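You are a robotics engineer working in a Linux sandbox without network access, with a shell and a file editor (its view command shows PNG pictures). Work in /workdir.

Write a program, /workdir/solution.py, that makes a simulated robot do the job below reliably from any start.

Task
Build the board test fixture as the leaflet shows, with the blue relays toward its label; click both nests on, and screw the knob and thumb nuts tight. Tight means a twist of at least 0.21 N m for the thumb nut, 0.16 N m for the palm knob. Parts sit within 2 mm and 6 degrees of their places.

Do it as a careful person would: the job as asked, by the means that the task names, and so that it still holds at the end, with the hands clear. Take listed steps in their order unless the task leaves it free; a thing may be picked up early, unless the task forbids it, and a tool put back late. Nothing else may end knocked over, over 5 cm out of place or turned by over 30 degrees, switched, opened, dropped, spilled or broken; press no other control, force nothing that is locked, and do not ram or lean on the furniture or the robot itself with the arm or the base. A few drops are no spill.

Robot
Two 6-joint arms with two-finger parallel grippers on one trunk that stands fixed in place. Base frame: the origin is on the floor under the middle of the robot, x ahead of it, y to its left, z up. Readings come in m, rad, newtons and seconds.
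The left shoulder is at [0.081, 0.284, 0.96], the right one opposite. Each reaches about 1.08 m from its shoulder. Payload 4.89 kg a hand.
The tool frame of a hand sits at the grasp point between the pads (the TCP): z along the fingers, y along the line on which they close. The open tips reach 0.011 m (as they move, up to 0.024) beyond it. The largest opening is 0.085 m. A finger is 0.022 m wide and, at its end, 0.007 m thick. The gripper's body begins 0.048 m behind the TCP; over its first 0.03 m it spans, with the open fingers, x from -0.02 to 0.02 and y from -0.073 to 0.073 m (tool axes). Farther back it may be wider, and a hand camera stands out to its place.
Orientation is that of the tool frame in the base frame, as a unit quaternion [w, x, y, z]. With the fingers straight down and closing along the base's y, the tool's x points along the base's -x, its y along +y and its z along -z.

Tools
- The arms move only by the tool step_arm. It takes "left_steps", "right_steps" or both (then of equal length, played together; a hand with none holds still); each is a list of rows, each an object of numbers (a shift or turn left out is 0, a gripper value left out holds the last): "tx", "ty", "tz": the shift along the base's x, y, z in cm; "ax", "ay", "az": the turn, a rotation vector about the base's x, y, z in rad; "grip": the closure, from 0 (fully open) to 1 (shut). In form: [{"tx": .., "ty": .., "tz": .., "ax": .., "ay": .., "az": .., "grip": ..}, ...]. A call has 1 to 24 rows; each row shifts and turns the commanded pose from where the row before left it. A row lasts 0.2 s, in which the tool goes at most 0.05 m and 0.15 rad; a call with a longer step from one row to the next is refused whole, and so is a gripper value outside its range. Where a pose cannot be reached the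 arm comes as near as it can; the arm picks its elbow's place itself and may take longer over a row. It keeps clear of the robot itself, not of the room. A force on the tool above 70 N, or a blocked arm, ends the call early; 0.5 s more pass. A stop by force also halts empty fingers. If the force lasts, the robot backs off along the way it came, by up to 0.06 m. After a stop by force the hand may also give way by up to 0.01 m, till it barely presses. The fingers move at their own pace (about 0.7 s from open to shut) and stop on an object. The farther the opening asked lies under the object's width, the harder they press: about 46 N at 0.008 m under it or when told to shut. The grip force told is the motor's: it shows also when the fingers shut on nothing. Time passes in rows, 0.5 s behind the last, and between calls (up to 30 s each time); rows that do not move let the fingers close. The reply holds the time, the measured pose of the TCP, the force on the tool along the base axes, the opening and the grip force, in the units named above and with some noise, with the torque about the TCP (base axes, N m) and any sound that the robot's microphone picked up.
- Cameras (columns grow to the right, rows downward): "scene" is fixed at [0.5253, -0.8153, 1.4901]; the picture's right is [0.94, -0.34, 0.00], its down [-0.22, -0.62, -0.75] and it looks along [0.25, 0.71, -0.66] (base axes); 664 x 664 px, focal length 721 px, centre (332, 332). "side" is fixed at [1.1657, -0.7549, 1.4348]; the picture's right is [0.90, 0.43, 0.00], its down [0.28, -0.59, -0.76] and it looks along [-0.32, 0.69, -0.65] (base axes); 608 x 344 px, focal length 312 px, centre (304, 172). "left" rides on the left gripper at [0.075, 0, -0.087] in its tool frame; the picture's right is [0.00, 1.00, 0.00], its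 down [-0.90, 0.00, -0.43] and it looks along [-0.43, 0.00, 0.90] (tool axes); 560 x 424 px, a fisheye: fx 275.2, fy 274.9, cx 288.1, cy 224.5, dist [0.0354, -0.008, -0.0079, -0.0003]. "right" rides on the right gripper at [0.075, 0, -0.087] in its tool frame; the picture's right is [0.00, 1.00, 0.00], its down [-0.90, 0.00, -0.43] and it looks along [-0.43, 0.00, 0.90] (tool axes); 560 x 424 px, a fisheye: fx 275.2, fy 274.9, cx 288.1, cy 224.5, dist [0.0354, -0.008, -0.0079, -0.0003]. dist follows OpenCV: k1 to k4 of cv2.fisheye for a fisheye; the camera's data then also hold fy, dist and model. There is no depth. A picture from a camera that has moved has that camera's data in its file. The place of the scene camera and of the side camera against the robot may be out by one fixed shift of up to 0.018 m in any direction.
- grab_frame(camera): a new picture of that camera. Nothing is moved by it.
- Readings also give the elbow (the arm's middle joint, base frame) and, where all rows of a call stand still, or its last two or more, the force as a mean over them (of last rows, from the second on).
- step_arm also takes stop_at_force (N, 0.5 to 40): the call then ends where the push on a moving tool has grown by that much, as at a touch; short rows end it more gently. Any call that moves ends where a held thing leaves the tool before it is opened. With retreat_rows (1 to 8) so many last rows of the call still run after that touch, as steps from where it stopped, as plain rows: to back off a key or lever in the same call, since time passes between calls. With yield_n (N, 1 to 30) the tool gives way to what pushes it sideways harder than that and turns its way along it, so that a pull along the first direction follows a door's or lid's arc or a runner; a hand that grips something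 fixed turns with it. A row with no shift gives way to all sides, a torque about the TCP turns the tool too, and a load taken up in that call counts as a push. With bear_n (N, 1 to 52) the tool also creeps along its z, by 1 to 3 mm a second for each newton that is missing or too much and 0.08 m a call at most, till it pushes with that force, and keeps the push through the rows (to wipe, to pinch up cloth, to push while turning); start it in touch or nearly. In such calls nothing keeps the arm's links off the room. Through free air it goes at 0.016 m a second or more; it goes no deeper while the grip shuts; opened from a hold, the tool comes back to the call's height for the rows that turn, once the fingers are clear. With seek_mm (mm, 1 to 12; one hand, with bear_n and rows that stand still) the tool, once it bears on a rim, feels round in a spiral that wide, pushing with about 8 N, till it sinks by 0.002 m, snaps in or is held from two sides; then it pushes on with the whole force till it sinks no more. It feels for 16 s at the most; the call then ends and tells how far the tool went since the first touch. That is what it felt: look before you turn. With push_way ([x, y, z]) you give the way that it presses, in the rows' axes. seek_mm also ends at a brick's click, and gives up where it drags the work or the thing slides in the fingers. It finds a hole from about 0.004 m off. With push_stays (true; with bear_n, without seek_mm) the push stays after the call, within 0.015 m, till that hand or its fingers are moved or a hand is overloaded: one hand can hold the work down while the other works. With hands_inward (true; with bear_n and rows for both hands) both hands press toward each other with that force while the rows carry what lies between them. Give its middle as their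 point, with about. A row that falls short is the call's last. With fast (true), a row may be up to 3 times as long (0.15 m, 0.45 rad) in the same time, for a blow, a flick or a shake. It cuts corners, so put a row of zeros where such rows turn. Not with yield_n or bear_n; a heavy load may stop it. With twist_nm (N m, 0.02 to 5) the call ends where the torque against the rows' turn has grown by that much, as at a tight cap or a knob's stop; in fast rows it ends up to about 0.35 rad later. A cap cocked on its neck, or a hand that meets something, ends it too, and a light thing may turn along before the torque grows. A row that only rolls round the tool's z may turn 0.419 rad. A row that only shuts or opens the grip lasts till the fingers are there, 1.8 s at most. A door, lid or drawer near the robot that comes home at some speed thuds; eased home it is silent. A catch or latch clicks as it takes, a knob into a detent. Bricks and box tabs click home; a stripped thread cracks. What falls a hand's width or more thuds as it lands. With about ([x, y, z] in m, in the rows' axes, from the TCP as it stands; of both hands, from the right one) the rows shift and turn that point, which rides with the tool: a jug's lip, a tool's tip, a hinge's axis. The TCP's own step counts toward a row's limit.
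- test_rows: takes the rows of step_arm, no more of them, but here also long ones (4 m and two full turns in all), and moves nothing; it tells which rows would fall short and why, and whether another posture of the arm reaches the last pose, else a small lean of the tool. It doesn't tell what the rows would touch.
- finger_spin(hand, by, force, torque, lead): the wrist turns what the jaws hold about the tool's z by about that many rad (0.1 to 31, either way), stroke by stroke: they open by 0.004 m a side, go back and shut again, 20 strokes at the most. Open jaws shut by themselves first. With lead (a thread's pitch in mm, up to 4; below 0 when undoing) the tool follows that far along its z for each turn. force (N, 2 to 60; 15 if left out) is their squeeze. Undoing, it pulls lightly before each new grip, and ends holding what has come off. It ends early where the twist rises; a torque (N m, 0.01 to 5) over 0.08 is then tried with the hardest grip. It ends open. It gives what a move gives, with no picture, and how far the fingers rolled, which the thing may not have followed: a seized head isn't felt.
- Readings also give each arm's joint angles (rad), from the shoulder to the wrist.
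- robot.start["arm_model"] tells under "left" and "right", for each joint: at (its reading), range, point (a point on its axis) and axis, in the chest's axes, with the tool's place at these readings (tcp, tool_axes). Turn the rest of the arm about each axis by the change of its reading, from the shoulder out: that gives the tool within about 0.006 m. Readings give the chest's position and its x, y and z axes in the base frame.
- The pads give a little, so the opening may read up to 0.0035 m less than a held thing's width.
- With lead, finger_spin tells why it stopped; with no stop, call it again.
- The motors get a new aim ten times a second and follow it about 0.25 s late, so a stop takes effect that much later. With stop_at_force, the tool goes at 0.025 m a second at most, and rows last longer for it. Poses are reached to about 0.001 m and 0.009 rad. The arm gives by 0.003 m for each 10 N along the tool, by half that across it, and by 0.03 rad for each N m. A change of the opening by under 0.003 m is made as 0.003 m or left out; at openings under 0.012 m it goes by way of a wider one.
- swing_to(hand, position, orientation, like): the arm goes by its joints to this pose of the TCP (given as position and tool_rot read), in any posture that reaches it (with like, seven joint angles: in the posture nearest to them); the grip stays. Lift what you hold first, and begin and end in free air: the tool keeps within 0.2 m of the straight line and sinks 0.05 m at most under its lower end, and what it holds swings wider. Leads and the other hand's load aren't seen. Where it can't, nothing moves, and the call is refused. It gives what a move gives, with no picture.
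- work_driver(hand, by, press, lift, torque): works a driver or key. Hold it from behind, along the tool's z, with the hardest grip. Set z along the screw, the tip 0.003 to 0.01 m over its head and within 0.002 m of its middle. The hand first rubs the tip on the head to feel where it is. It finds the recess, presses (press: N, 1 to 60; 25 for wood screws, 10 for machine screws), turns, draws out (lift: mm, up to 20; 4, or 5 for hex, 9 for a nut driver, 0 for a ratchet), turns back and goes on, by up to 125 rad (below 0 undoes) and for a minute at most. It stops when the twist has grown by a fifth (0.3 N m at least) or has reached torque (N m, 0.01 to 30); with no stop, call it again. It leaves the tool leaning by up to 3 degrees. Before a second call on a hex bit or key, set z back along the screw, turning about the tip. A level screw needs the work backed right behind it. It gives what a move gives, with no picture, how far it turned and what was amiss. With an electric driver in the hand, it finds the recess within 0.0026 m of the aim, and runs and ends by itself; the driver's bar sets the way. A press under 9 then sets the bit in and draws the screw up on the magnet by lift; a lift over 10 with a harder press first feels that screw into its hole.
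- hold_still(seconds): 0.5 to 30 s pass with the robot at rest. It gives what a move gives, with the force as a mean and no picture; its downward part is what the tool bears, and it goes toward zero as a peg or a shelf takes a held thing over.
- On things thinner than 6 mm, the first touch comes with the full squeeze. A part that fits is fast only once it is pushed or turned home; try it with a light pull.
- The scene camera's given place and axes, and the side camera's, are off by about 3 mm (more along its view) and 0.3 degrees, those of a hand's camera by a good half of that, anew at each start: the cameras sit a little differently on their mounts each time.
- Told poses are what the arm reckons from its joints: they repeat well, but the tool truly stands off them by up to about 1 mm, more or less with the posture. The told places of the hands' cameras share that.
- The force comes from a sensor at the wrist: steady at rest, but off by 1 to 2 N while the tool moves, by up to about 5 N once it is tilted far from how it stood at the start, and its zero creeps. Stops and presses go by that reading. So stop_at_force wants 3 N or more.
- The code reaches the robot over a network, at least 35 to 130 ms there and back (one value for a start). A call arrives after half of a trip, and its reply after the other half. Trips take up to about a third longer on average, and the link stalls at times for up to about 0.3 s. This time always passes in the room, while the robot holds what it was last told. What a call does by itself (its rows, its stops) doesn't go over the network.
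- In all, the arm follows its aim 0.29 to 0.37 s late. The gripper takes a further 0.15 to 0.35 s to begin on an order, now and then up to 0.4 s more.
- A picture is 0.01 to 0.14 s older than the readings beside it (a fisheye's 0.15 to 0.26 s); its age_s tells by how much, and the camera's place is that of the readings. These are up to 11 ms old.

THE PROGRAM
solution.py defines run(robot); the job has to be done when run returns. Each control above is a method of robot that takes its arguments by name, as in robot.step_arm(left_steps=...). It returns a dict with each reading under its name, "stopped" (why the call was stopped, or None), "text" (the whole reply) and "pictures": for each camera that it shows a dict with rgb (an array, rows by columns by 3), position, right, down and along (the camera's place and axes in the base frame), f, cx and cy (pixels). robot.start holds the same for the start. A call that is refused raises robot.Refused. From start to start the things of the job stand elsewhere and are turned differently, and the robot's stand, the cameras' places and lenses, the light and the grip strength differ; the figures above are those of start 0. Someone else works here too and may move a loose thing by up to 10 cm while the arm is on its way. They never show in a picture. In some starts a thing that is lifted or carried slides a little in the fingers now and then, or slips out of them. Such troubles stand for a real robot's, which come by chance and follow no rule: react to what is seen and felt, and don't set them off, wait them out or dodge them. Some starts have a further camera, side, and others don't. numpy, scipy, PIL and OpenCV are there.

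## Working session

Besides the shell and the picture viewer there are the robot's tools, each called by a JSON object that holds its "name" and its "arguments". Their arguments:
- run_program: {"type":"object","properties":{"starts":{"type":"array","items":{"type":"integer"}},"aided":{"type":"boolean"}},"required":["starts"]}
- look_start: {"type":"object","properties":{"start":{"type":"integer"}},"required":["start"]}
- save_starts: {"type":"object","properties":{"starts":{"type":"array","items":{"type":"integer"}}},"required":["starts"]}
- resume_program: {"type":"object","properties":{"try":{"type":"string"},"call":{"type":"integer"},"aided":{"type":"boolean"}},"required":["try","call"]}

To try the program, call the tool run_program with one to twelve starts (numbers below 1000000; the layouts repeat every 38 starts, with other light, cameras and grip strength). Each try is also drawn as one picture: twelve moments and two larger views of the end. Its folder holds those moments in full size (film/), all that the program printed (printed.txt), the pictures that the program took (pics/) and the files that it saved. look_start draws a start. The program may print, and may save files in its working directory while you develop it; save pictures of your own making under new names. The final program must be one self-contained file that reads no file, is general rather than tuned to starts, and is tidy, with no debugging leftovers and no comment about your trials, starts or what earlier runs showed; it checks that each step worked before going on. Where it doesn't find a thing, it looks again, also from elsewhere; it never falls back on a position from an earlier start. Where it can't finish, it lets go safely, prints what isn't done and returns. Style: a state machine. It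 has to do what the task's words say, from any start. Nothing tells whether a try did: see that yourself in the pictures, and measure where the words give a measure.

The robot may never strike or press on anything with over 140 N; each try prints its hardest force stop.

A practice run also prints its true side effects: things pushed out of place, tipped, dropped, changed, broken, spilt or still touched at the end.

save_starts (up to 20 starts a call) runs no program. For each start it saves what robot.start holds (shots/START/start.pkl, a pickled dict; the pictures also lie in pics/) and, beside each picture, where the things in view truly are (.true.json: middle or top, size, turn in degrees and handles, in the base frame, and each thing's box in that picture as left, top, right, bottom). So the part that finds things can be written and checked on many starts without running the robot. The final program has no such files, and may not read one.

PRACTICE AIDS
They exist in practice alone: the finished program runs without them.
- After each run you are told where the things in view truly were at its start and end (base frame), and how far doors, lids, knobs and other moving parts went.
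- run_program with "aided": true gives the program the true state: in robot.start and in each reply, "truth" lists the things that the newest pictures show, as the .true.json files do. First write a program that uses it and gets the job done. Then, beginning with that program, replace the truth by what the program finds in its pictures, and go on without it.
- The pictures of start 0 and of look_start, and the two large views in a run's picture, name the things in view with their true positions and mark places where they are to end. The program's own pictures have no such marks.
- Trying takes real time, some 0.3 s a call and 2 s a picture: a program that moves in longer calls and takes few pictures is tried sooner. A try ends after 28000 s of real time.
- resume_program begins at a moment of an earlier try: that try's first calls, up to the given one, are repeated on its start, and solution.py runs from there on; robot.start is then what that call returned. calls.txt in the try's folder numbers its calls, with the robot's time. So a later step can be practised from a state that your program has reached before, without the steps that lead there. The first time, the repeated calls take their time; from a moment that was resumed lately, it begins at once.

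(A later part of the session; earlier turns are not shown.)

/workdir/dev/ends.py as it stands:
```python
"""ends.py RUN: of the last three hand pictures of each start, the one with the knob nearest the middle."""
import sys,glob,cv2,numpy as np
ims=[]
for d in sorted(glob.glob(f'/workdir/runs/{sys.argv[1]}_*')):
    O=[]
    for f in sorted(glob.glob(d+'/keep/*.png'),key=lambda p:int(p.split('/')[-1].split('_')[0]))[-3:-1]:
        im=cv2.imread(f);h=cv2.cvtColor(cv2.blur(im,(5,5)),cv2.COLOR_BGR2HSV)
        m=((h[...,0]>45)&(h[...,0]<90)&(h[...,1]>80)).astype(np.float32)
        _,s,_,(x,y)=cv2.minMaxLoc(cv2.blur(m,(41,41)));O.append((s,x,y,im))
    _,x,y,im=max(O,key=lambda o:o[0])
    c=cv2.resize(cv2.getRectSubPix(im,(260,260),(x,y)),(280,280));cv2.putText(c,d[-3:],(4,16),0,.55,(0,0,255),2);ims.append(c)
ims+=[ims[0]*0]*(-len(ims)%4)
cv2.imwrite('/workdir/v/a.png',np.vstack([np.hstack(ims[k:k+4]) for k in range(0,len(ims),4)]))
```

View /workdir/v/a.png

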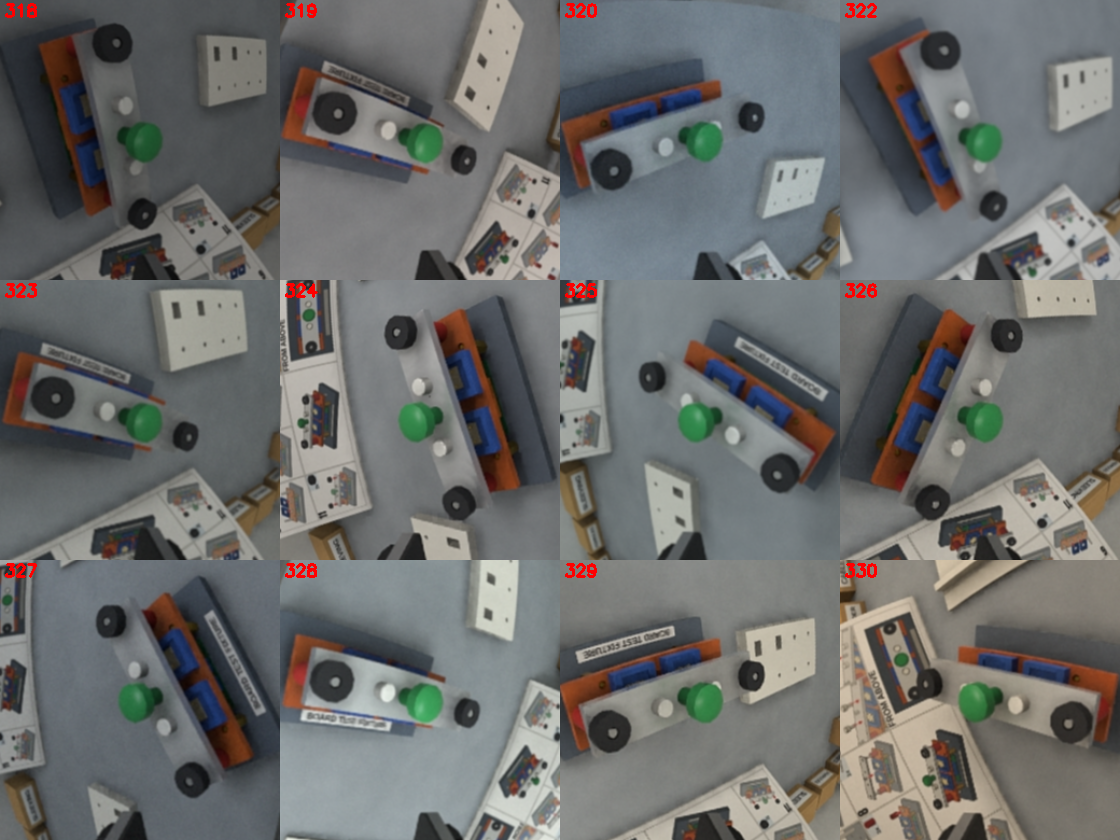

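{"name": "run_program", "arguments": {"starts": [331,332,333,334,335,336,337,338,339,340,341,342]}}

```text
start 331: the program ran to its end; ended at 1590 s after 815 calls; force stops 0; side effects: none; picture: runs/054_start331/film.png
truly, at the start (base frame, m): fixture base middle [0.624, -0.06, 0.791], turned -175.0 degrees; relay board middle [0.651, -0.459, 0.748], turned 74.0 degrees; brass pillar middle [0.566, 0.382, 0.76], turned -146.0 degrees; brass pillar middle [0.832, 0.131, 0.76], turned -174.0 degrees; brass pillar middle [0.634, 0.42, 0.76], turned 92.0 degrees; brass pillar middle [0.738, 0.379, 0.76], turned 98.0 degrees; probe plate middle [0.786, -0.294, 0.764], turned -85.0 degrees; press plate middle [0.696, -0.301, 0.769], turned -85.0 degrees; probe block middle [0.477, 0.101, 0.749], turned -147.0 degrees; spring sleeve middle [0.468, -0.08, 0.755], turned -87.0 degrees; presser pin middle [0.504, 0.281, 0.756], turned -124.0 degrees; probe block middle [0.666, 0.055, 0.749], turned -44.0 degrees; spring sleeve middle [0.533, 0.18, 0.755], turned -156.0 degrees; presser pin middle [0.592, 0.112, 0.756], turned -26.0 degrees; board nest middle [0.792, 0.059, 0.745], turned 44.0 degrees; thumb nut middle [0.707, -0.164, 0.747], turned 7.0 degrees
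truly, at the end (base frame, m): fixture base middle [0.624, -0.06, 0.791], turned -176.0 degrees; relay board middle [0.624, -0.06, 0.768], turned -176.0 degrees; brass pillar middle [0.573, -0.083, 0.77], turned -122.0 degrees; brass pillar middle [0.677, -0.075, 0.77], turned -147.0 degrees; probe plate middle [0.624, -0.06, 0.787], turned 4.0 degrees; press plate middle [0.623, -0.06, 0.83], turned 4.0 degrees; probe block middle [0.598, -0.062, 0.79], turned -175.0 degrees; spring sleeve middle [0.55, -0.065, 0.806], turned -86.0 degrees; presser pin middle [0.649, -0.058, 0.823], turned -150.0 degrees; probe block middle [0.65, -0.058, 0.79], turned 4.0 degrees; spring sleeve middle [0.698, -0.054, 0.806], turned -167.0 degrees; presser pin middle [0.598, -0.062, 0.823], turned -36.0 degrees; board nest middle [0.598, -0.062, 0.797], turned 5.0 degrees; thumb nut middle [0.55, -0.066, 0.836], turned 30.0 degrees; board nest middle [0.65, -0.058, 0.797], turned 4.0 degrees; thumb nut middle [0.698, -0.054, 0.836], turned -1.0 degrees
The fixture is built.

start 332: the program ran to its end; ended at 1577 s after 825 calls; force stops 0; side effects: none; picture: runs/054_start332/film.png
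truly, at the start (base frame, m): fixture base middle [0.777, -0.044, 0.791], turned 3.0 degrees; relay board middle [0.728, -0.301, 0.758], turned 138.0 degrees; brass pillar middle [0.79, 0.331, 0.76], turned 13.0 degrees; brass pillar middle [0.876, 0.392, 0.76], turned 86.0 degrees; brass pillar middle [0.777, 0.402, 0.76], turned -152.0 degrees; brass pillar middle [0.723, 0.406, 0.76], turned -178.0 degrees; probe plate middle [0.94, -0.363, 0.764], turned -103.0 degrees; press plate middle [0.852, -0.343, 0.769], turned -103.0 degrees; probe block middle [0.705, 0.177, 0.749], turned 50.0 degrees; spring sleeve middle [0.751, 0.112, 0.755], turned -36.0 degrees; presser pin middle [0.656, 0.055, 0.756], turned -170.0 degrees; probe block middle [0.913, -0.015, 0.749], turned 172.0 degrees; spring sleeve middle [0.79, 0.048, 0.755], turned 24.0 degrees; presser pin middle [0.622, 0.396, 0.756], turned 31.0 degrees; board nest middle [0.715, 0.237, 0.745], turned 1.0 degrees; thumb nut middle [0.757, -0.154, 0.747], turned 16.0 degrees
truly, at the end (base frame, m): fixture base middle [0.777, -0.044, 0.791], turned 3.0 degrees; relay board middle [0.777, -0.044, 0.768], turned 3.0 degrees; brass pillar middle [0.726, -0.066, 0.77], turned -28.0 degrees; brass pillar middle [0.83, -0.06, 0.77], turned 153.0 degrees; probe plate middle [0.777, -0.044, 0.787], turned -176.0 degrees; press plate middle [0.777, -0.045, 0.83], turned -176.0 degrees; probe block middle [0.803, -0.043, 0.79], turned 4.0 degrees; spring sleeve middle [0.703, -0.049, 0.806], turned -50.0 degrees; presser pin middle [0.802, -0.043, 0.823], turned -158.0 degrees; probe block middle [0.751, -0.046, 0.79], turned 3.0 degrees; spring sleeve middle [0.851, -0.04, 0.806], turned 16.0 degrees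; presser pin middle [0.75, -0.046, 0.823], turned -15.0 degrees; board nest middle [0.751, -0.046, 0.796], turned 3.0 degrees; thumb nut middle [0.851, -0.04, 0.836], turned 9.0 degrees; board nest middle [0.803, -0.043, 0.796], turned 4.0 degrees; thumb nut middle [0.703, -0.049, 0.836], turned 169.0 degrees
grasp: the thumb nut has moved
The fixture is built.

start 333: the program ran to its end; ended at 1455 s after 785 calls; force stops 0; side effects: none; picture: runs/054_start333/film.png
truly, at the start (base frame, m): fixture base middle [0.74, -0.033, 0.791], turned -154.0 degrees; relay board middle [0.72, -0.187, 0.748], turned -33.0 degrees; brass pillar middle [0.899, 0.07, 0.76], turned 121.0 degrees; brass pillar middle [0.945, 0.204, 0.76], turned -47.0 degrees; brass pillar middle [0.808, 0.41, 0.76], turned 114.0 degrees; brass pillar middle [0.989, 0.195, 0.76], turned -174.0 degrees; probe plate middle [0.923, -0.333, 0.764], turned -89.0 degrees; press plate middle [0.833, -0.335, 0.769], turned -89.0 degrees; probe block middle [0.905, -0.087, 0.749], turned 33.0 degrees; spring sleeve middle [0.739, 0.329, 0.755], turned -162.0 degrees; presser pin middle [0.676, 0.402, 0.756], turned -159.0 degrees; probe block middle [0.719, 0.185, 0.749], turned 44.0 degrees; spring sleeve middle [0.868, 0.44, 0.755], turned 137.0 degrees; presser pin middle [0.759, 0.179, 0.756], turned 177.0 degrees; board nest middle [0.996, 0.282, 0.745], turned 15.0 degrees; thumb nut middle [0.643, -0.274, 0.747], turned 9.0 degrees
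truly, at the end (base frame, m): fixture base middle [0.74, -0.033, 0.791], turned -154.0 degrees; relay board middle [0.74, -0.033, 0.768], turned -154.0 degrees; brass pillar middle [0.778, 0.007, 0.77], turned 100.0 degrees; brass pillar middle [0.795, -0.027, 0.77], turned -20.0 degrees; brass pillar middle [0.685, -0.039, 0.77], turned -139.0 degrees; brass pillar middle [0.702, -0.073, 0.77], turned 8.0 degrees; probe plate middle [0.74, -0.033, 0.787], turned 26.0 degrees; press plate middle [0.74, -0.033, 0.83], turned 26.0 degrees; probe block middle [0.717, -0.045, 0.79], turned 26.0 degrees; spring sleeve middle [0.806, 0.0, 0.806], turned 177.0 degrees; presser pin middle [0.763, -0.021, 0.823], turned 173.0 degrees; probe block middle [0.763, -0.022, 0.79], turned 26.0 degrees; spring sleeve middle [0.673, -0.066, 0.806], turned -167.0 degrees; presser pin middle [0.717, -0.044, 0.823], turned 175.0 degrees; board nest middle [0.763, -0.022, 0.797], turned 26.0 degrees; thumb nut middle [0.674, -0.066, 0.836], turned 54.0 degrees
The fixture is built.

start 334: the program ran to its end; ended at 1496 s after 794 calls; force stops 0; side effects: none; picture: runs/054_start334/film.png
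truly, at the start (base frame, m): fixture base middle [0.605, -0.032, 0.791], turned 178.0 degrees; relay board middle [0.652, -0.439, 0.748], turned 43.0 degrees; brass pillar middle [0.542, 0.284, 0.76], turned -155.0 degrees; brass pillar middle [0.82, 0.34, 0.76], turned 8.0 degrees; brass pillar middle [0.635, 0.052, 0.76], turned 42.0 degrees; brass pillar middle [0.678, 0.383, 0.76], turned -28.0 degrees; probe plate middle [0.794, -0.274, 0.764], turned -91.0 degrees; press plate middle [0.705, -0.272, 0.769], turned -91.0 degrees; probe block middle [0.577, 0.1, 0.749], turned -66.0 degrees; spring sleeve middle [0.533, 0.184, 0.755], turned 49.0 degrees; presser pin middle [0.755, 0.075, 0.756], turned 103.0 degrees; probe block middle [0.803, -0.019, 0.749], turned -74.0 degrees; spring sleeve middle [0.668, 0.329, 0.755], turned 141.0 degrees; presser pin middle [0.774, -0.061, 0.756], turned 90.0 degrees; board nest middle [0.94, 0.38, 0.745], turned -8.0 degrees; thumb nut middle [0.649, -0.145, 0.747], turned -105.0 degrees
truly, at the end (base frame, m): fixture base middle [0.607, -0.03, 0.791], turned 176.0 degrees; relay board middle [0.607, -0.031, 0.768], turned 176.0 degrees; brass pillar middle [0.554, -0.046, 0.77], turned 179.0 degrees; brass pillar middle [0.66, -0.015, 0.77], turned -34.0 degrees; brass pillar middle [0.657, -0.053, 0.77], turned 26.0 degrees; probe plate middle [0.607, -0.031, 0.787], turned 176.0 degrees; press plate middle [0.606, -0.031, 0.83], turned 176.0 degrees; probe block middle [0.633, -0.033, 0.79], turned -4.0 degrees; spring sleeve middle [0.681, -0.036, 0.806], turned 48.0 degrees; presser pin middle [0.581, -0.029, 0.823], turned 79.0 degrees; probe block middle [0.581, -0.029, 0.79], turned -4.0 degrees;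 spring sleeve middle [0.533, -0.026, 0.806], turned 110.0 degrees; presser pin middle [0.632, -0.033, 0.823], turned 87.0 degrees; board nest middle [0.581, -0.029, 0.797], turned -4.0 degrees; thumb nut middle [0.533, -0.025, 0.836], turned 179.0 degrees; board nest middle [0.633, -0.033, 0.797], turned -4.0 degrees
The fixture is built.

start 335: the program ran to its end; ended at 1460 s after 785 calls; force stops 0; side effects: none; picture: runs/054_start335/film.png
truly, at the start (base frame, m): fixture base middle [0.851, -0.099, 0.791], turned 103.0 degrees; relay board middle [0.621, -0.068, 0.748], turned -61.0 degrees; brass pillar middle [0.948, 0.086, 0.76], turned 97.0 degrees; brass pillar middle [0.884, 0.036, 0.76], turned -10.0 degrees; brass pillar middle [0.733, 0.181, 0.76], turned -46.0 degrees; brass pillar middle [0.867, 0.307, 0.76], turned -112.0 degrees; probe plate middle [0.791, -0.307, 0.764], turned -91.0 degrees; press plate middle [0.701, -0.306, 0.769], turned -91.0 degrees; probe block middle [0.642, 0.07, 0.749], turned -84.0 degrees; spring sleeve middle [0.675, 0.158, 0.755], turned -122.0 degrees; presser pin middle [0.846, 0.042, 0.756], turned 169.0 degrees; probe block middle [0.614, 0.147, 0.749], turned -50.0 degrees; spring sleeve middle [0.715, 0.007, 0.755], turned -39.0 degrees; presser pin middle [0.623, 0.41, 0.756], turned 67.0 degrees; board nest middle [0.703, -0.089, 0.745], turned -54.0 degrees; thumb nut middle [0.849, -0.441, 0.747], turned -64.0 degrees
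truly, at the end (base frame, m): fixture base middle [0.851, -0.099, 0.791], turned 103.0 degrees; relay board middle [0.851, -0.099, 0.768], turned 103.0 degrees; brass pillar middle [0.844, -0.154, 0.77], turned 88.0 degrees; brass pillar middle [0.881, -0.145, 0.77], turned -150.0 degrees; brass pillar middle [0.821, -0.053, 0.77], turned 22.0 degrees; probe plate middle [0.851, -0.099, 0.787], turned -77.0 degrees; press plate middle [0.851, -0.099, 0.83], turned -77.0 degrees; probe block middle [0.846, -0.074, 0.79], turned 103.0 degrees; spring sleeve middle [0.834, -0.027, 0.806], turned -139.0 degrees; presser pin middle [0.857, -0.124, 0.823], turned 107.0 degrees; probe block middle [0.857, -0.125, 0.79], turned -77.0 degrees; spring sleeve middle [0.868, -0.171, 0.806], turned -54.0 degrees; presser pin middle [0.846, -0.074, 0.823], turned -64.0 degrees; board nest middle [0.845, -0.074, 0.796], turned 103.0 degrees; thumb nut middle [0.834, -0.027, 0.836], turned -43.0 degrees; board nest middle [0.857, -0.125, 0.796], turned -77.0 degrees
The fixture is built.

start 336: the program ran to its end; ended at 1504 s after 805 calls; force stops 0; side effects: none; picture: runs/054_start336/film.png
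truly, at the start (base frame, m): fixture base middle [0.725, 0.05, 0.791], turned -90.0 degrees; relay board middle [0.524, -0.186, 0.752], turned -47.0 degrees; brass pillar middle [0.549, 0.409, 0.76], turned 167.0 degrees; brass pillar middle [0.634, 0.486, 0.76], turned -167.0 degrees; brass pillar middle [0.546, 0.232, 0.76], turned 120.0 degrees; brass pillar middle [0.627, 0.043, 0.76], turned -41.0 degrees; probe plate middle [0.764, -0.206, 0.764], turned -91.0 degrees; press plate middle [0.674, -0.205, 0.769], turned -91.0 degrees; probe block middle [0.866, 0.155, 0.749], turned 118.0 degrees; spring sleeve middle [0.836, -0.029, 0.755], turned -54.0 degrees; presser pin middle [0.657, 0.191, 0.756], turned 10.0 degrees; probe block middle [0.864, 0.057, 0.749], turned 147.0 degrees; spring sleeve middle [0.896, 0.274, 0.755], turned 139.0 degrees; presser pin middle [0.662, 0.271, 0.756], turned 78.0 degrees; board nest middle [0.796, 0.479, 0.745], turned 149.0 degrees; thumb nut middle [0.569, -0.044, 0.747], turned 36.0 degrees
truly, at the end (base frame, m): fixture base middle [0.725, 0.05, 0.791], turned -90.0 degrees; relay board middle [0.725, 0.05, 0.768], turned -90.0 degrees; brass pillar middle [0.706, 0.102, 0.77], turned 164.0 degrees; brass pillar middle [0.706, -0.002, 0.77], turned -66.0 degrees; probe plate middle [0.725, 0.05, 0.787], turned -90.0 degrees; press plate middle [0.725, 0.05, 0.83], turned -90.0 degrees; probe block middle [0.725, 0.024, 0.79], turned 90.0 degrees; spring sleeve middle [0.725, -0.024, 0.806], turned -51.0 degrees; presser pin middle [0.725, 0.076, 0.823], turned 41.0 degrees; probe block middle [0.725, 0.076, 0.79], turned 90.0 degrees; spring sleeve middle [0.725, 0.123, 0.806], turned 128.0 degrees; presser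 pin middle [0.725, 0.024, 0.823], turned 22.0 degrees; board nest middle [0.725, 0.024, 0.796], turned 90.0 degrees; thumb nut middle [0.725, -0.024, 0.836], turned -60.0 degrees; board nest middle [0.725, 0.076, 0.796], turned -90.0 degrees; thumb nut middle [0.725, 0.124, 0.836], turned 0.0 degrees
The fixture is built.

start 337: the program ran to its end; ended at 1448 s after 791 calls; force stops 0; side effects: none; picture: runs/054_start337/film.png
truly, at the start (base frame, m): fixture base middle [0.62, -0.052, 0.791], turned -108.0 degrees; relay board middle [0.494, -0.133, 0.748], turned -90.0 degrees; brass pillar middle [0.796, 0.195, 0.76], turned 64.0 degrees; brass pillar middle [0.764, 0.36, 0.76], turned -77.0 degrees; brass pillar middle [0.61, 0.355, 0.76], turned -65.0 degrees; brass pillar middle [0.788, 0.236, 0.76], turned -12.0 degrees; probe plate middle [0.746, -0.268, 0.764], turned -90.0 degrees; press plate middle [0.656, -0.268, 0.769], turned -90.0 degrees; probe block middle [0.782, 0.019, 0.749], turned 40.0 degrees; spring sleeve middle [0.67, 0.371, 0.755], turned 40.0 degrees; presser pin middle [0.599, 0.191, 0.756], turned -89.0 degrees; probe block middle [0.495, 0.025, 0.749], turned -160.0 degrees; spring sleeve middle [0.608, 0.146, 0.755], turned 94.0 degrees; presser pin middle [0.507, 0.162, 0.756], turned -170.0 degrees; board nest middle [0.539, 0.269, 0.745], turned 1.0 degrees; thumb nut middle [0.62, -0.508, 0.747], turned -158.0 degrees
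truly, at the end (base frame, m): fixture base middle [0.62, -0.052, 0.791], turned -108.0 degrees; relay board middle [0.621, -0.052, 0.768], turned -108.0 degrees; brass pillar middle [0.618, 0.003, 0.77], turned -67.0 degrees; brass pillar middle [0.586, -0.096, 0.77], turned -123.0 degrees; probe plate middle [0.621, -0.052, 0.787], turned -108.0 degrees; press plate middle [0.62, -0.052, 0.83], turned -108.0 degrees; probe block middle [0.613, -0.077, 0.79], turned 72.0 degrees; spring sleeve middle [0.598, -0.123, 0.806], turned 3.0 degrees; presser pin middle [0.629, -0.028, 0.823], turned -128.0 degrees; probe block middle [0.629, -0.027, 0.79], turned -109.0 degrees; spring sleeve middle [0.643, 0.019, 0.806], turned 94.0 degrees; presser pin middle [0.613, -0.077, 0.823], turned 156.0 degrees; board nest middle [0.613, -0.077, 0.796], turned -108.0 degrees; thumb nut middle [0.643, 0.018, 0.836], turned -140.0 degrees; board nest middle [0.629, -0.027, 0.796], turned -111.0 degrees; thumb nut middle [0.598, -0.123, 0.836], turned 117.0 degrees
The fixture is built.

start 338: the program ran to its end; ended at 1629 s after 890 calls; force stops 0; side effects: none; picture: runs/054_start338/film.png
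truly, at the start (base frame, m): fixture base middle [0.79, -0.017, 0.791], turned -57.0 degrees; relay board middle [0.751, -0.44, 0.748], turned 2.0 degrees; brass pillar middle [0.698, 0.251, 0.771], turned 36.0 degrees; brass pillar middle [0.883, 0.35, 0.76], turned -150.0 degrees; brass pillar middle [0.632, 0.151, 0.76], turned 91.0 degrees; brass pillar middle [0.681, 0.17, 0.76], turned -45.0 degrees; probe plate middle [0.843, -0.268, 0.764], turned -81.0 degrees; press plate middle [0.754, -0.282, 0.769], turned -81.0 degrees; probe block middle [0.569, -0.094, 0.749], turned 37.0 degrees; spring sleeve middle [0.921, 0.095, 0.755], turned -150.0 degrees; presser pin middle [0.881, 0.172, 0.756], turned -141.0 degrees; probe block middle [0.618, 0.255, 0.749], turned -158.0 degrees; spring sleeve middle [0.645, 0.387, 0.755], turned 154.0 degrees; presser pin middle [0.628, 0.094, 0.756], turned 54.0 degrees; board nest middle [1.031, 0.244, 0.745], turned 161.0 degrees; thumb nut middle [0.771, -0.543, 0.747], turned 28.0 degrees
truly, at the end (base frame, m): fixture base middle [0.79, -0.017, 0.791], turned -58.0 degrees; relay board middle [0.79, -0.018, 0.768], turned -58.0 degrees; brass pillar middle [0.801, -0.072, 0.77], turned -168.0 degrees; brass pillar middle [0.746, 0.016, 0.77], turned 136.0 degrees; probe plate middle [0.79, -0.018, 0.787], turned -58.0 degrees; press plate middle [0.79, -0.017, 0.83], turned -58.0 degrees; probe block middle [0.777, 0.004, 0.79], turned -58.0 degrees; spring sleeve middle [0.829, -0.08, 0.806], turned -165.0 degrees; presser pin middle [0.804, -0.039, 0.823], turned -153.0 degrees; probe block middle [0.804, -0.039, 0.79], turned 122.0 degrees; spring sleeve middle [0.75, 0.045, 0.806], turned 131.0 degrees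; presser pin middle [0.776, 0.005, 0.823], turned 75.0 degrees; board nest middle [0.804, -0.039, 0.797], turned 122.0 degrees; thumb nut middle [0.75, 0.045, 0.836], turned 48.0 degrees; board nest middle [0.776, 0.004, 0.797], turned 122.0 degrees; thumb nut middle [0.829, -0.08, 0.836], turned 41.0 degrees
grasp: the probe plate slipped out
carry: the nest slipped out
grasp: the nest has moved
grasp: the thumb nut slipped out
The fixture is built.

start 339: the program ran to its end; ended at 2056 s after 1101 calls; force stops 0; side effects: none; picture: runs/054_start339/film.png
truly, at the start (base frame, m): fixture base middle [0.857, 0.039, 0.791], turned 28.0 degrees; relay board middle [0.645, -0.17, 0.752], turned -43.0 degrees; brass pillar middle [0.873, 0.357, 0.76], turned -31.0 degrees; brass pillar middle [0.689, 0.213, 0.746], turned -175.0 degrees; brass pillar middle [0.829, 0.39, 0.76], turned -104.0 degrees; brass pillar middle [0.864, 0.412, 0.76], turned 42.0 degrees; probe plate middle [0.885, -0.165, 0.764], turned -65.0 degrees; press plate middle [0.804, -0.203, 0.769], turned -65.0 degrees; probe block middle [0.664, 0.047, 0.749], turned -148.0 degrees; spring sleeve middle [0.601, 0.233, 0.755], turned -91.0 degrees; presser pin middle [1.025, 0.262, 0.756], turned 45.0 degrees; probe block middle [0.659, 0.004, 0.749], turned 93.0 degrees; spring sleeve middle [0.603, 0.065, 0.755], turned 60.0 degrees; presser pin middle [0.758, 0.413, 0.756], turned 160.0 degrees; board nest middle [0.688, 0.171, 0.745], turned 86.0 degrees; thumb nut middle [0.783, -0.475, 0.747], turned 149.0 degrees
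truly, at the end (base frame, m): fixture base middle [0.857, 0.039, 0.791], turned 28.0 degrees; relay board middle [0.857, 0.038, 0.768], turned 28.0 degrees; brass pillar middle [0.82, -0.003, 0.77], turned -53.0 degrees; brass pillar middle [0.894, 0.08, 0.77], turned 74.0 degrees; brass pillar middle [0.912, 0.047, 0.77], turned 148.0 degrees; brass pillar middle [0.802, 0.031, 0.77], turned 97.0 degrees; probe plate middle [0.857, 0.039, 0.787], turned 28.0 degrees; press plate middle [0.857, 0.039, 0.83], turned 28.0 degrees; probe block middle [0.834, 0.026, 0.79], turned -152.0 degrees; spring sleeve middle [0.792, 0.004, 0.806], turned -107.0 degrees; presser pin middle [0.88, 0.051, 0.823], turned 40.0 degrees; probe block middle [0.88, 0.051, 0.79], turned -151.0 degrees; spring sleeve middle [0.922, 0.074, 0.806], turned 35.0 degrees; presser pin middle [0.834, 0.026, 0.823], turned 127.0 degrees; board nest middle [0.834, 0.026, 0.797], turned -152.0 degrees; thumb nut middle [0.922, 0.074, 0.836], turned 138.0 degrees
The fixture is built.

start 340: the program ran to its end; ended at 1445 s after 802 calls; force stops 0; side effects: none; picture: runs/054_start340/film.png
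truly, at the start (base frame, m): fixture base middle [0.783, -0.037, 0.791], turned 103.0 degrees; relay board middle [0.786, -0.429, 0.748], turned -129.0 degrees; brass pillar middle [0.696, 0.144, 0.771], turned 148.0 degrees; brass pillar middle [0.709, 0.182, 0.76], turned -130.0 degrees; brass pillar middle [0.902, 0.115, 0.76], turned -2.0 degrees; brass pillar middle [0.616, 0.153, 0.76], turned -23.0 degrees; probe plate middle [0.905, -0.263, 0.764], turned -92.0 degrees; press plate middle [0.815, -0.26, 0.769], turned -92.0 degrees; probe block middle [0.947, -0.027, 0.749], turned 170.0 degrees; spring sleeve middle [0.668, 0.028, 0.755], turned -36.0 degrees; presser pin middle [0.759, 0.205, 0.756], turned 45.0 degrees; probe block middle [1.027, 0.302, 0.749], turned 146.0 degrees; spring sleeve middle [0.895, -0.055, 0.755], turned -126.0 degrees; presser pin middle [0.753, 0.314, 0.756], turned 177.0 degrees; board nest middle [0.71, 0.145, 0.745], turned -3.0 degrees; thumb nut middle [0.666, -0.136, 0.747], turned 74.0 degrees
truly, at the end (base frame, m): fixture base middle [0.783, -0.037, 0.791], turned 103.0 degrees; relay board middle [0.782, -0.037, 0.768], turned 103.0 degrees; brass pillar middle [0.753, 0.009, 0.77], turned 179.0 degrees; brass pillar middle [0.813, -0.084, 0.77], turned -124.0 degrees; brass pillar middle [0.776, -0.092, 0.77], turned -34.0 degrees; brass pillar middle [0.79, 0.017, 0.77], turned -32.0 degrees; probe plate middle [0.783, -0.037, 0.787], turned -78.0 degrees; press plate middle [0.783, -0.037, 0.83], turned -77.0 degrees; probe block middle [0.778, -0.012, 0.79], turned 102.0 degrees; spring sleeve middle [0.767, 0.035, 0.806], turned -23.0 degrees; presser pin middle [0.789, -0.063, 0.823], turned 35.0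 degrees; probe block middle [0.789, -0.063, 0.79], turned 102.0 degrees; spring sleeve middle [0.799, -0.11, 0.806], turned -125.0 degrees; presser pin middle [0.777, -0.012, 0.823], turned 142.0 degrees; board nest middle [0.789, -0.063, 0.797], turned -78.0 degrees; thumb nut middle [0.767, 0.035, 0.836], turned 108.0 degrees
The fixture is built.

start 341: the program ran to its end; ended at 1949 s after 1034 calls; force stops 0; side effects: none; picture: runs/054_start341/film.png
truly, at the start (base frame, m): fixture base middle [0.451, -0.007, 0.791], turned -171.0 degrees; relay board middle [0.518, -0.142, 0.748], turned 30.0 degrees; brass pillar middle [0.517, 0.301, 0.76], turned -134.0 degrees; brass pillar middle [0.708, 0.257, 0.76], turned 39.0 degrees; brass pillar middle [0.437, 0.099, 0.76], turned 50.0 degrees; brass pillar middle [0.715, -0.129, 0.76], turned -13.0 degrees; probe plate middle [0.634, -0.274, 0.764], turned -83.0 degrees; press plate middle [0.544, -0.285, 0.769], turned -83.0 degrees; probe block middle [0.759, 0.292, 0.749], turned -172.0 degrees; spring sleeve middle [0.447, -0.149, 0.755], turned -88.0 degrees; presser pin middle [0.58, 0.1, 0.756], turned 73.0 degrees; probe block middle [0.641, 0.053, 0.749], turned 129.0 degrees; spring sleeve middle [0.723, -0.047, 0.755], turned -27.0 degrees; presser pin middle [0.792, 0.201, 0.756], turned -144.0 degrees; board nest middle [0.453, 0.171, 0.745], turned -30.0 degrees; thumb nut middle [0.804, -0.341, 0.747], turned 42.0 degrees
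truly, at the end (base frame, m): fixture base middle [0.451, -0.007, 0.791], turned -171.0 degrees; relay board middle [0.452, -0.007, 0.768], turned -171.0 degrees; brass pillar middle [0.506, -0.018, 0.77], turned -101.0 degrees; brass pillar middle [0.5, 0.02, 0.77], turned 26.0 degrees; brass pillar middle [0.397, 0.003, 0.77], turned 37.0 degrees; brass pillar middle [0.403, -0.034, 0.77], turned -20.0 degrees; probe plate middle [0.451, -0.007, 0.787], turned 9.0 degrees; press plate middle [0.451, -0.007, 0.83], turned 9.0 degrees; probe block middle [0.477, -0.003, 0.79], turned -171.0 degrees; spring sleeve middle [0.524, 0.005, 0.806], turned -76.0 degrees; presser pin middle [0.425, -0.011, 0.823], turned 50.0 degrees; probe block middle [0.426, -0.011, 0.79], turned -171.0 degrees; spring sleeve middle [0.378, -0.019, 0.806], turned -45.0 degrees; presser pin middle [0.477, -0.003, 0.823], turned -171.0 degrees; board nest middle [0.477, -0.003, 0.796], turned 9.0 degrees; thumb nut middle [0.524, 0.004, 0.836], turned -77.0 degrees
carry: the probe block slipped out
grasp: the fingers missed the probe block
grasp: the fingers missed the probe block
set_down: the probe block slipped out
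grasp: the palm knob slipped out
The fixture is built.

start 342: the program ran to its end; ended at 1463 s after 793 calls; force stops 0; side effects: none; picture: runs/054_start342/film.png
truly, at the start (base frame, m): fixture base middle [0.787, -0.049, 0.791], turned -16.0 degrees; relay board middle [0.826, -0.411, 0.748], turned 70.0 degrees; brass pillar middle [0.699, 0.334, 0.771], turned -49.0 degrees; brass pillar middle [0.786, 0.132, 0.76], turned -132.0 degrees; brass pillar middle [0.723, 0.098, 0.76], turned 93.0 degrees; brass pillar middle [0.638, 0.151, 0.76], turned 19.0 degrees; probe plate middle [0.961, -0.264, 0.764], turned -98.0 degrees; press plate middle [0.872, -0.251, 0.769], turned -98.0 degrees; probe block middle [0.633, 0.265, 0.749], turned 123.0 degrees; spring sleeve middle [0.759, 0.069, 0.755], turned -101.0 degrees; presser pin middle [0.816, 0.416, 0.756], turned -131.0 degrees; probe block middle [0.865, 0.432, 0.749], turned -3.0 degrees; spring sleeve middle [0.679, 0.184, 0.755], turned 175.0 degrees; presser pin middle [0.727, 0.194, 0.756], turned 142.0 degrees; board nest middle [0.71, 0.315, 0.745], turned -90.0 degrees; thumb nut middle [0.924, -0.415, 0.747], turned 111.0 degrees
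truly, at the end (base frame, m): fixture base middle [0.787, -0.049, 0.791], turned -16.0 degrees; relay board middle [0.787, -0.05, 0.768], turned -16.0 degrees; brass pillar middle [0.842, -0.045, 0.77], turned -91.0 degrees; brass pillar middle [0.732, -0.054, 0.77], turned 180.0 degrees; brass pillar middle [0.832, -0.082, 0.77], turned 74.0 degrees; brass pillar middle [0.742, -0.017, 0.77], turned 15.0 degrees; probe plate middle [0.787, -0.05, 0.787], turned -15.0 degrees; press plate middle [0.787, -0.049, 0.83], turned 164.0 degrees; probe block middle [0.812, -0.057, 0.79], turned 164.0 degrees; spring sleeve middle [0.716, -0.029, 0.806], turned -121.0 degrees; presser pin middle [0.762, -0.042, 0.823], turned -101.0 degrees; probe block middle [0.762, -0.043, 0.79], turned -16.0 degrees; spring sleeve middle [0.858, -0.07, 0.806], turned 173.0 degrees; presser pin middle [0.812, -0.057, 0.823], turned 176.0 degrees; board nest middle [0.762, -0.043, 0.796], turned 164.0 degrees; thumb nut middle [0.858, -0.069, 0.836], turned 72.0 degrees
The fixture is built.
```

```bash
cd /workdir && for d in runs/054_*; do mv $d/pics $d/keep; done; python3 dev/ends.py 054; for r in 054_start339 052_start316; do grep grab runs/$r/calls.txt | tail -24 | awk '{printf "%s ", $1}'; echo; done; cmp solution.py runs/054_start339/solution.py && echo same; cat runs/05[234]_*/printed.txt | sed 's/the .* \(slipped out\|has moved\)/\1/; s/^[a-z_]*: //' | sort | uniq -c; grep -l slipped runs/05[234]_*/printed.txt | wc -l; grep -nE "open\(|pickle|imwrite|imread|truth|#.*(start|run|trial)|print\(" solution.py; sed -n 1,32p solution.py
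```

```text
599 602 613 692 696 698 700 702 706 711 746 782 851 872 900 933 995 1041 1072 1090 1092 1094 1096 1100 
585 588 590 594 600 603 612 642 646 648 650 654 683 715 753 767 797 825 864 909 952 972 974 976 
same
     36 The fixture is built.
      8 has moved
     16 slipped out
      4 the fingers missed the probe block
10
1691:        self.open()
1729:            self.open()
1756:    def open(self):
1792:                print(f"{state.__name__}: {trouble}")
1798:        print("Not done: " + ", ".join(missing) if missing else "The fixture is built.")
2185:        turning.open()
"""Builds the board test fixture.

Every thing on the bench has a simple solid model. The hand cameras find the things by colour and
then fit the models to the edges in their pictures. A height map of the bench serves to choose
hand, grip and lean for each part. The state machine, class Job, is at the end of the file.
"""
import itertools
from contextlib import contextmanager
from dataclasses import dataclass, replace
from functools import cached_property, lru_cache

import cv2
import numpy as np
from scipy.spatial.transform import Rotation

MM = 0.001
DEG = np.pi / 180
X, Y, Z = np.eye(3)
HANDS = ("left", "right")
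BENCH, BENCH_HALVES = 0.74, np.array([0.64, 0.32])
UNTRACKED = "plain"


# ---------------------------------------------------------------- poses

def unit(v):
    return v / np.maximum(np.linalg.norm(v, axis=-1, keepdims=True), 1e-12)


def frame(rot=np.eye(3), at=(0, 0, 0)):
    pose = np.eye(4)
    pose[:3, :3], pose[:3, 3] = rot, at
```

View /workdir/v/a.png

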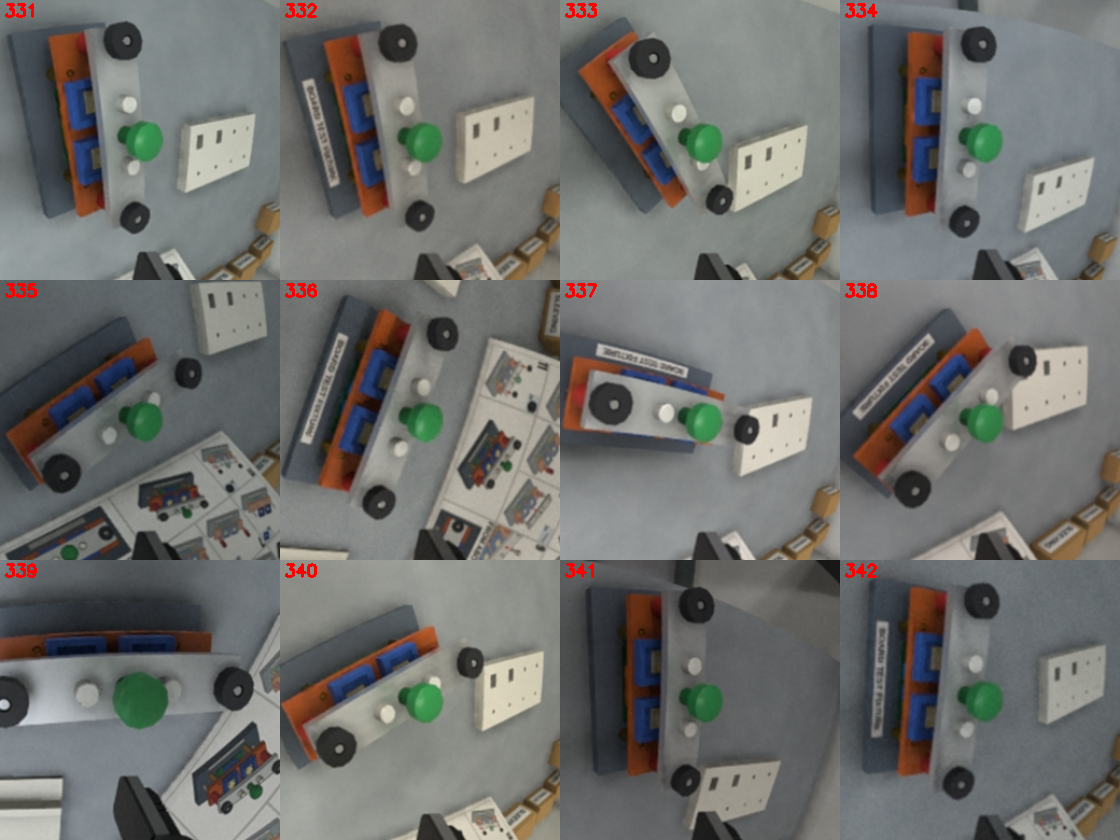

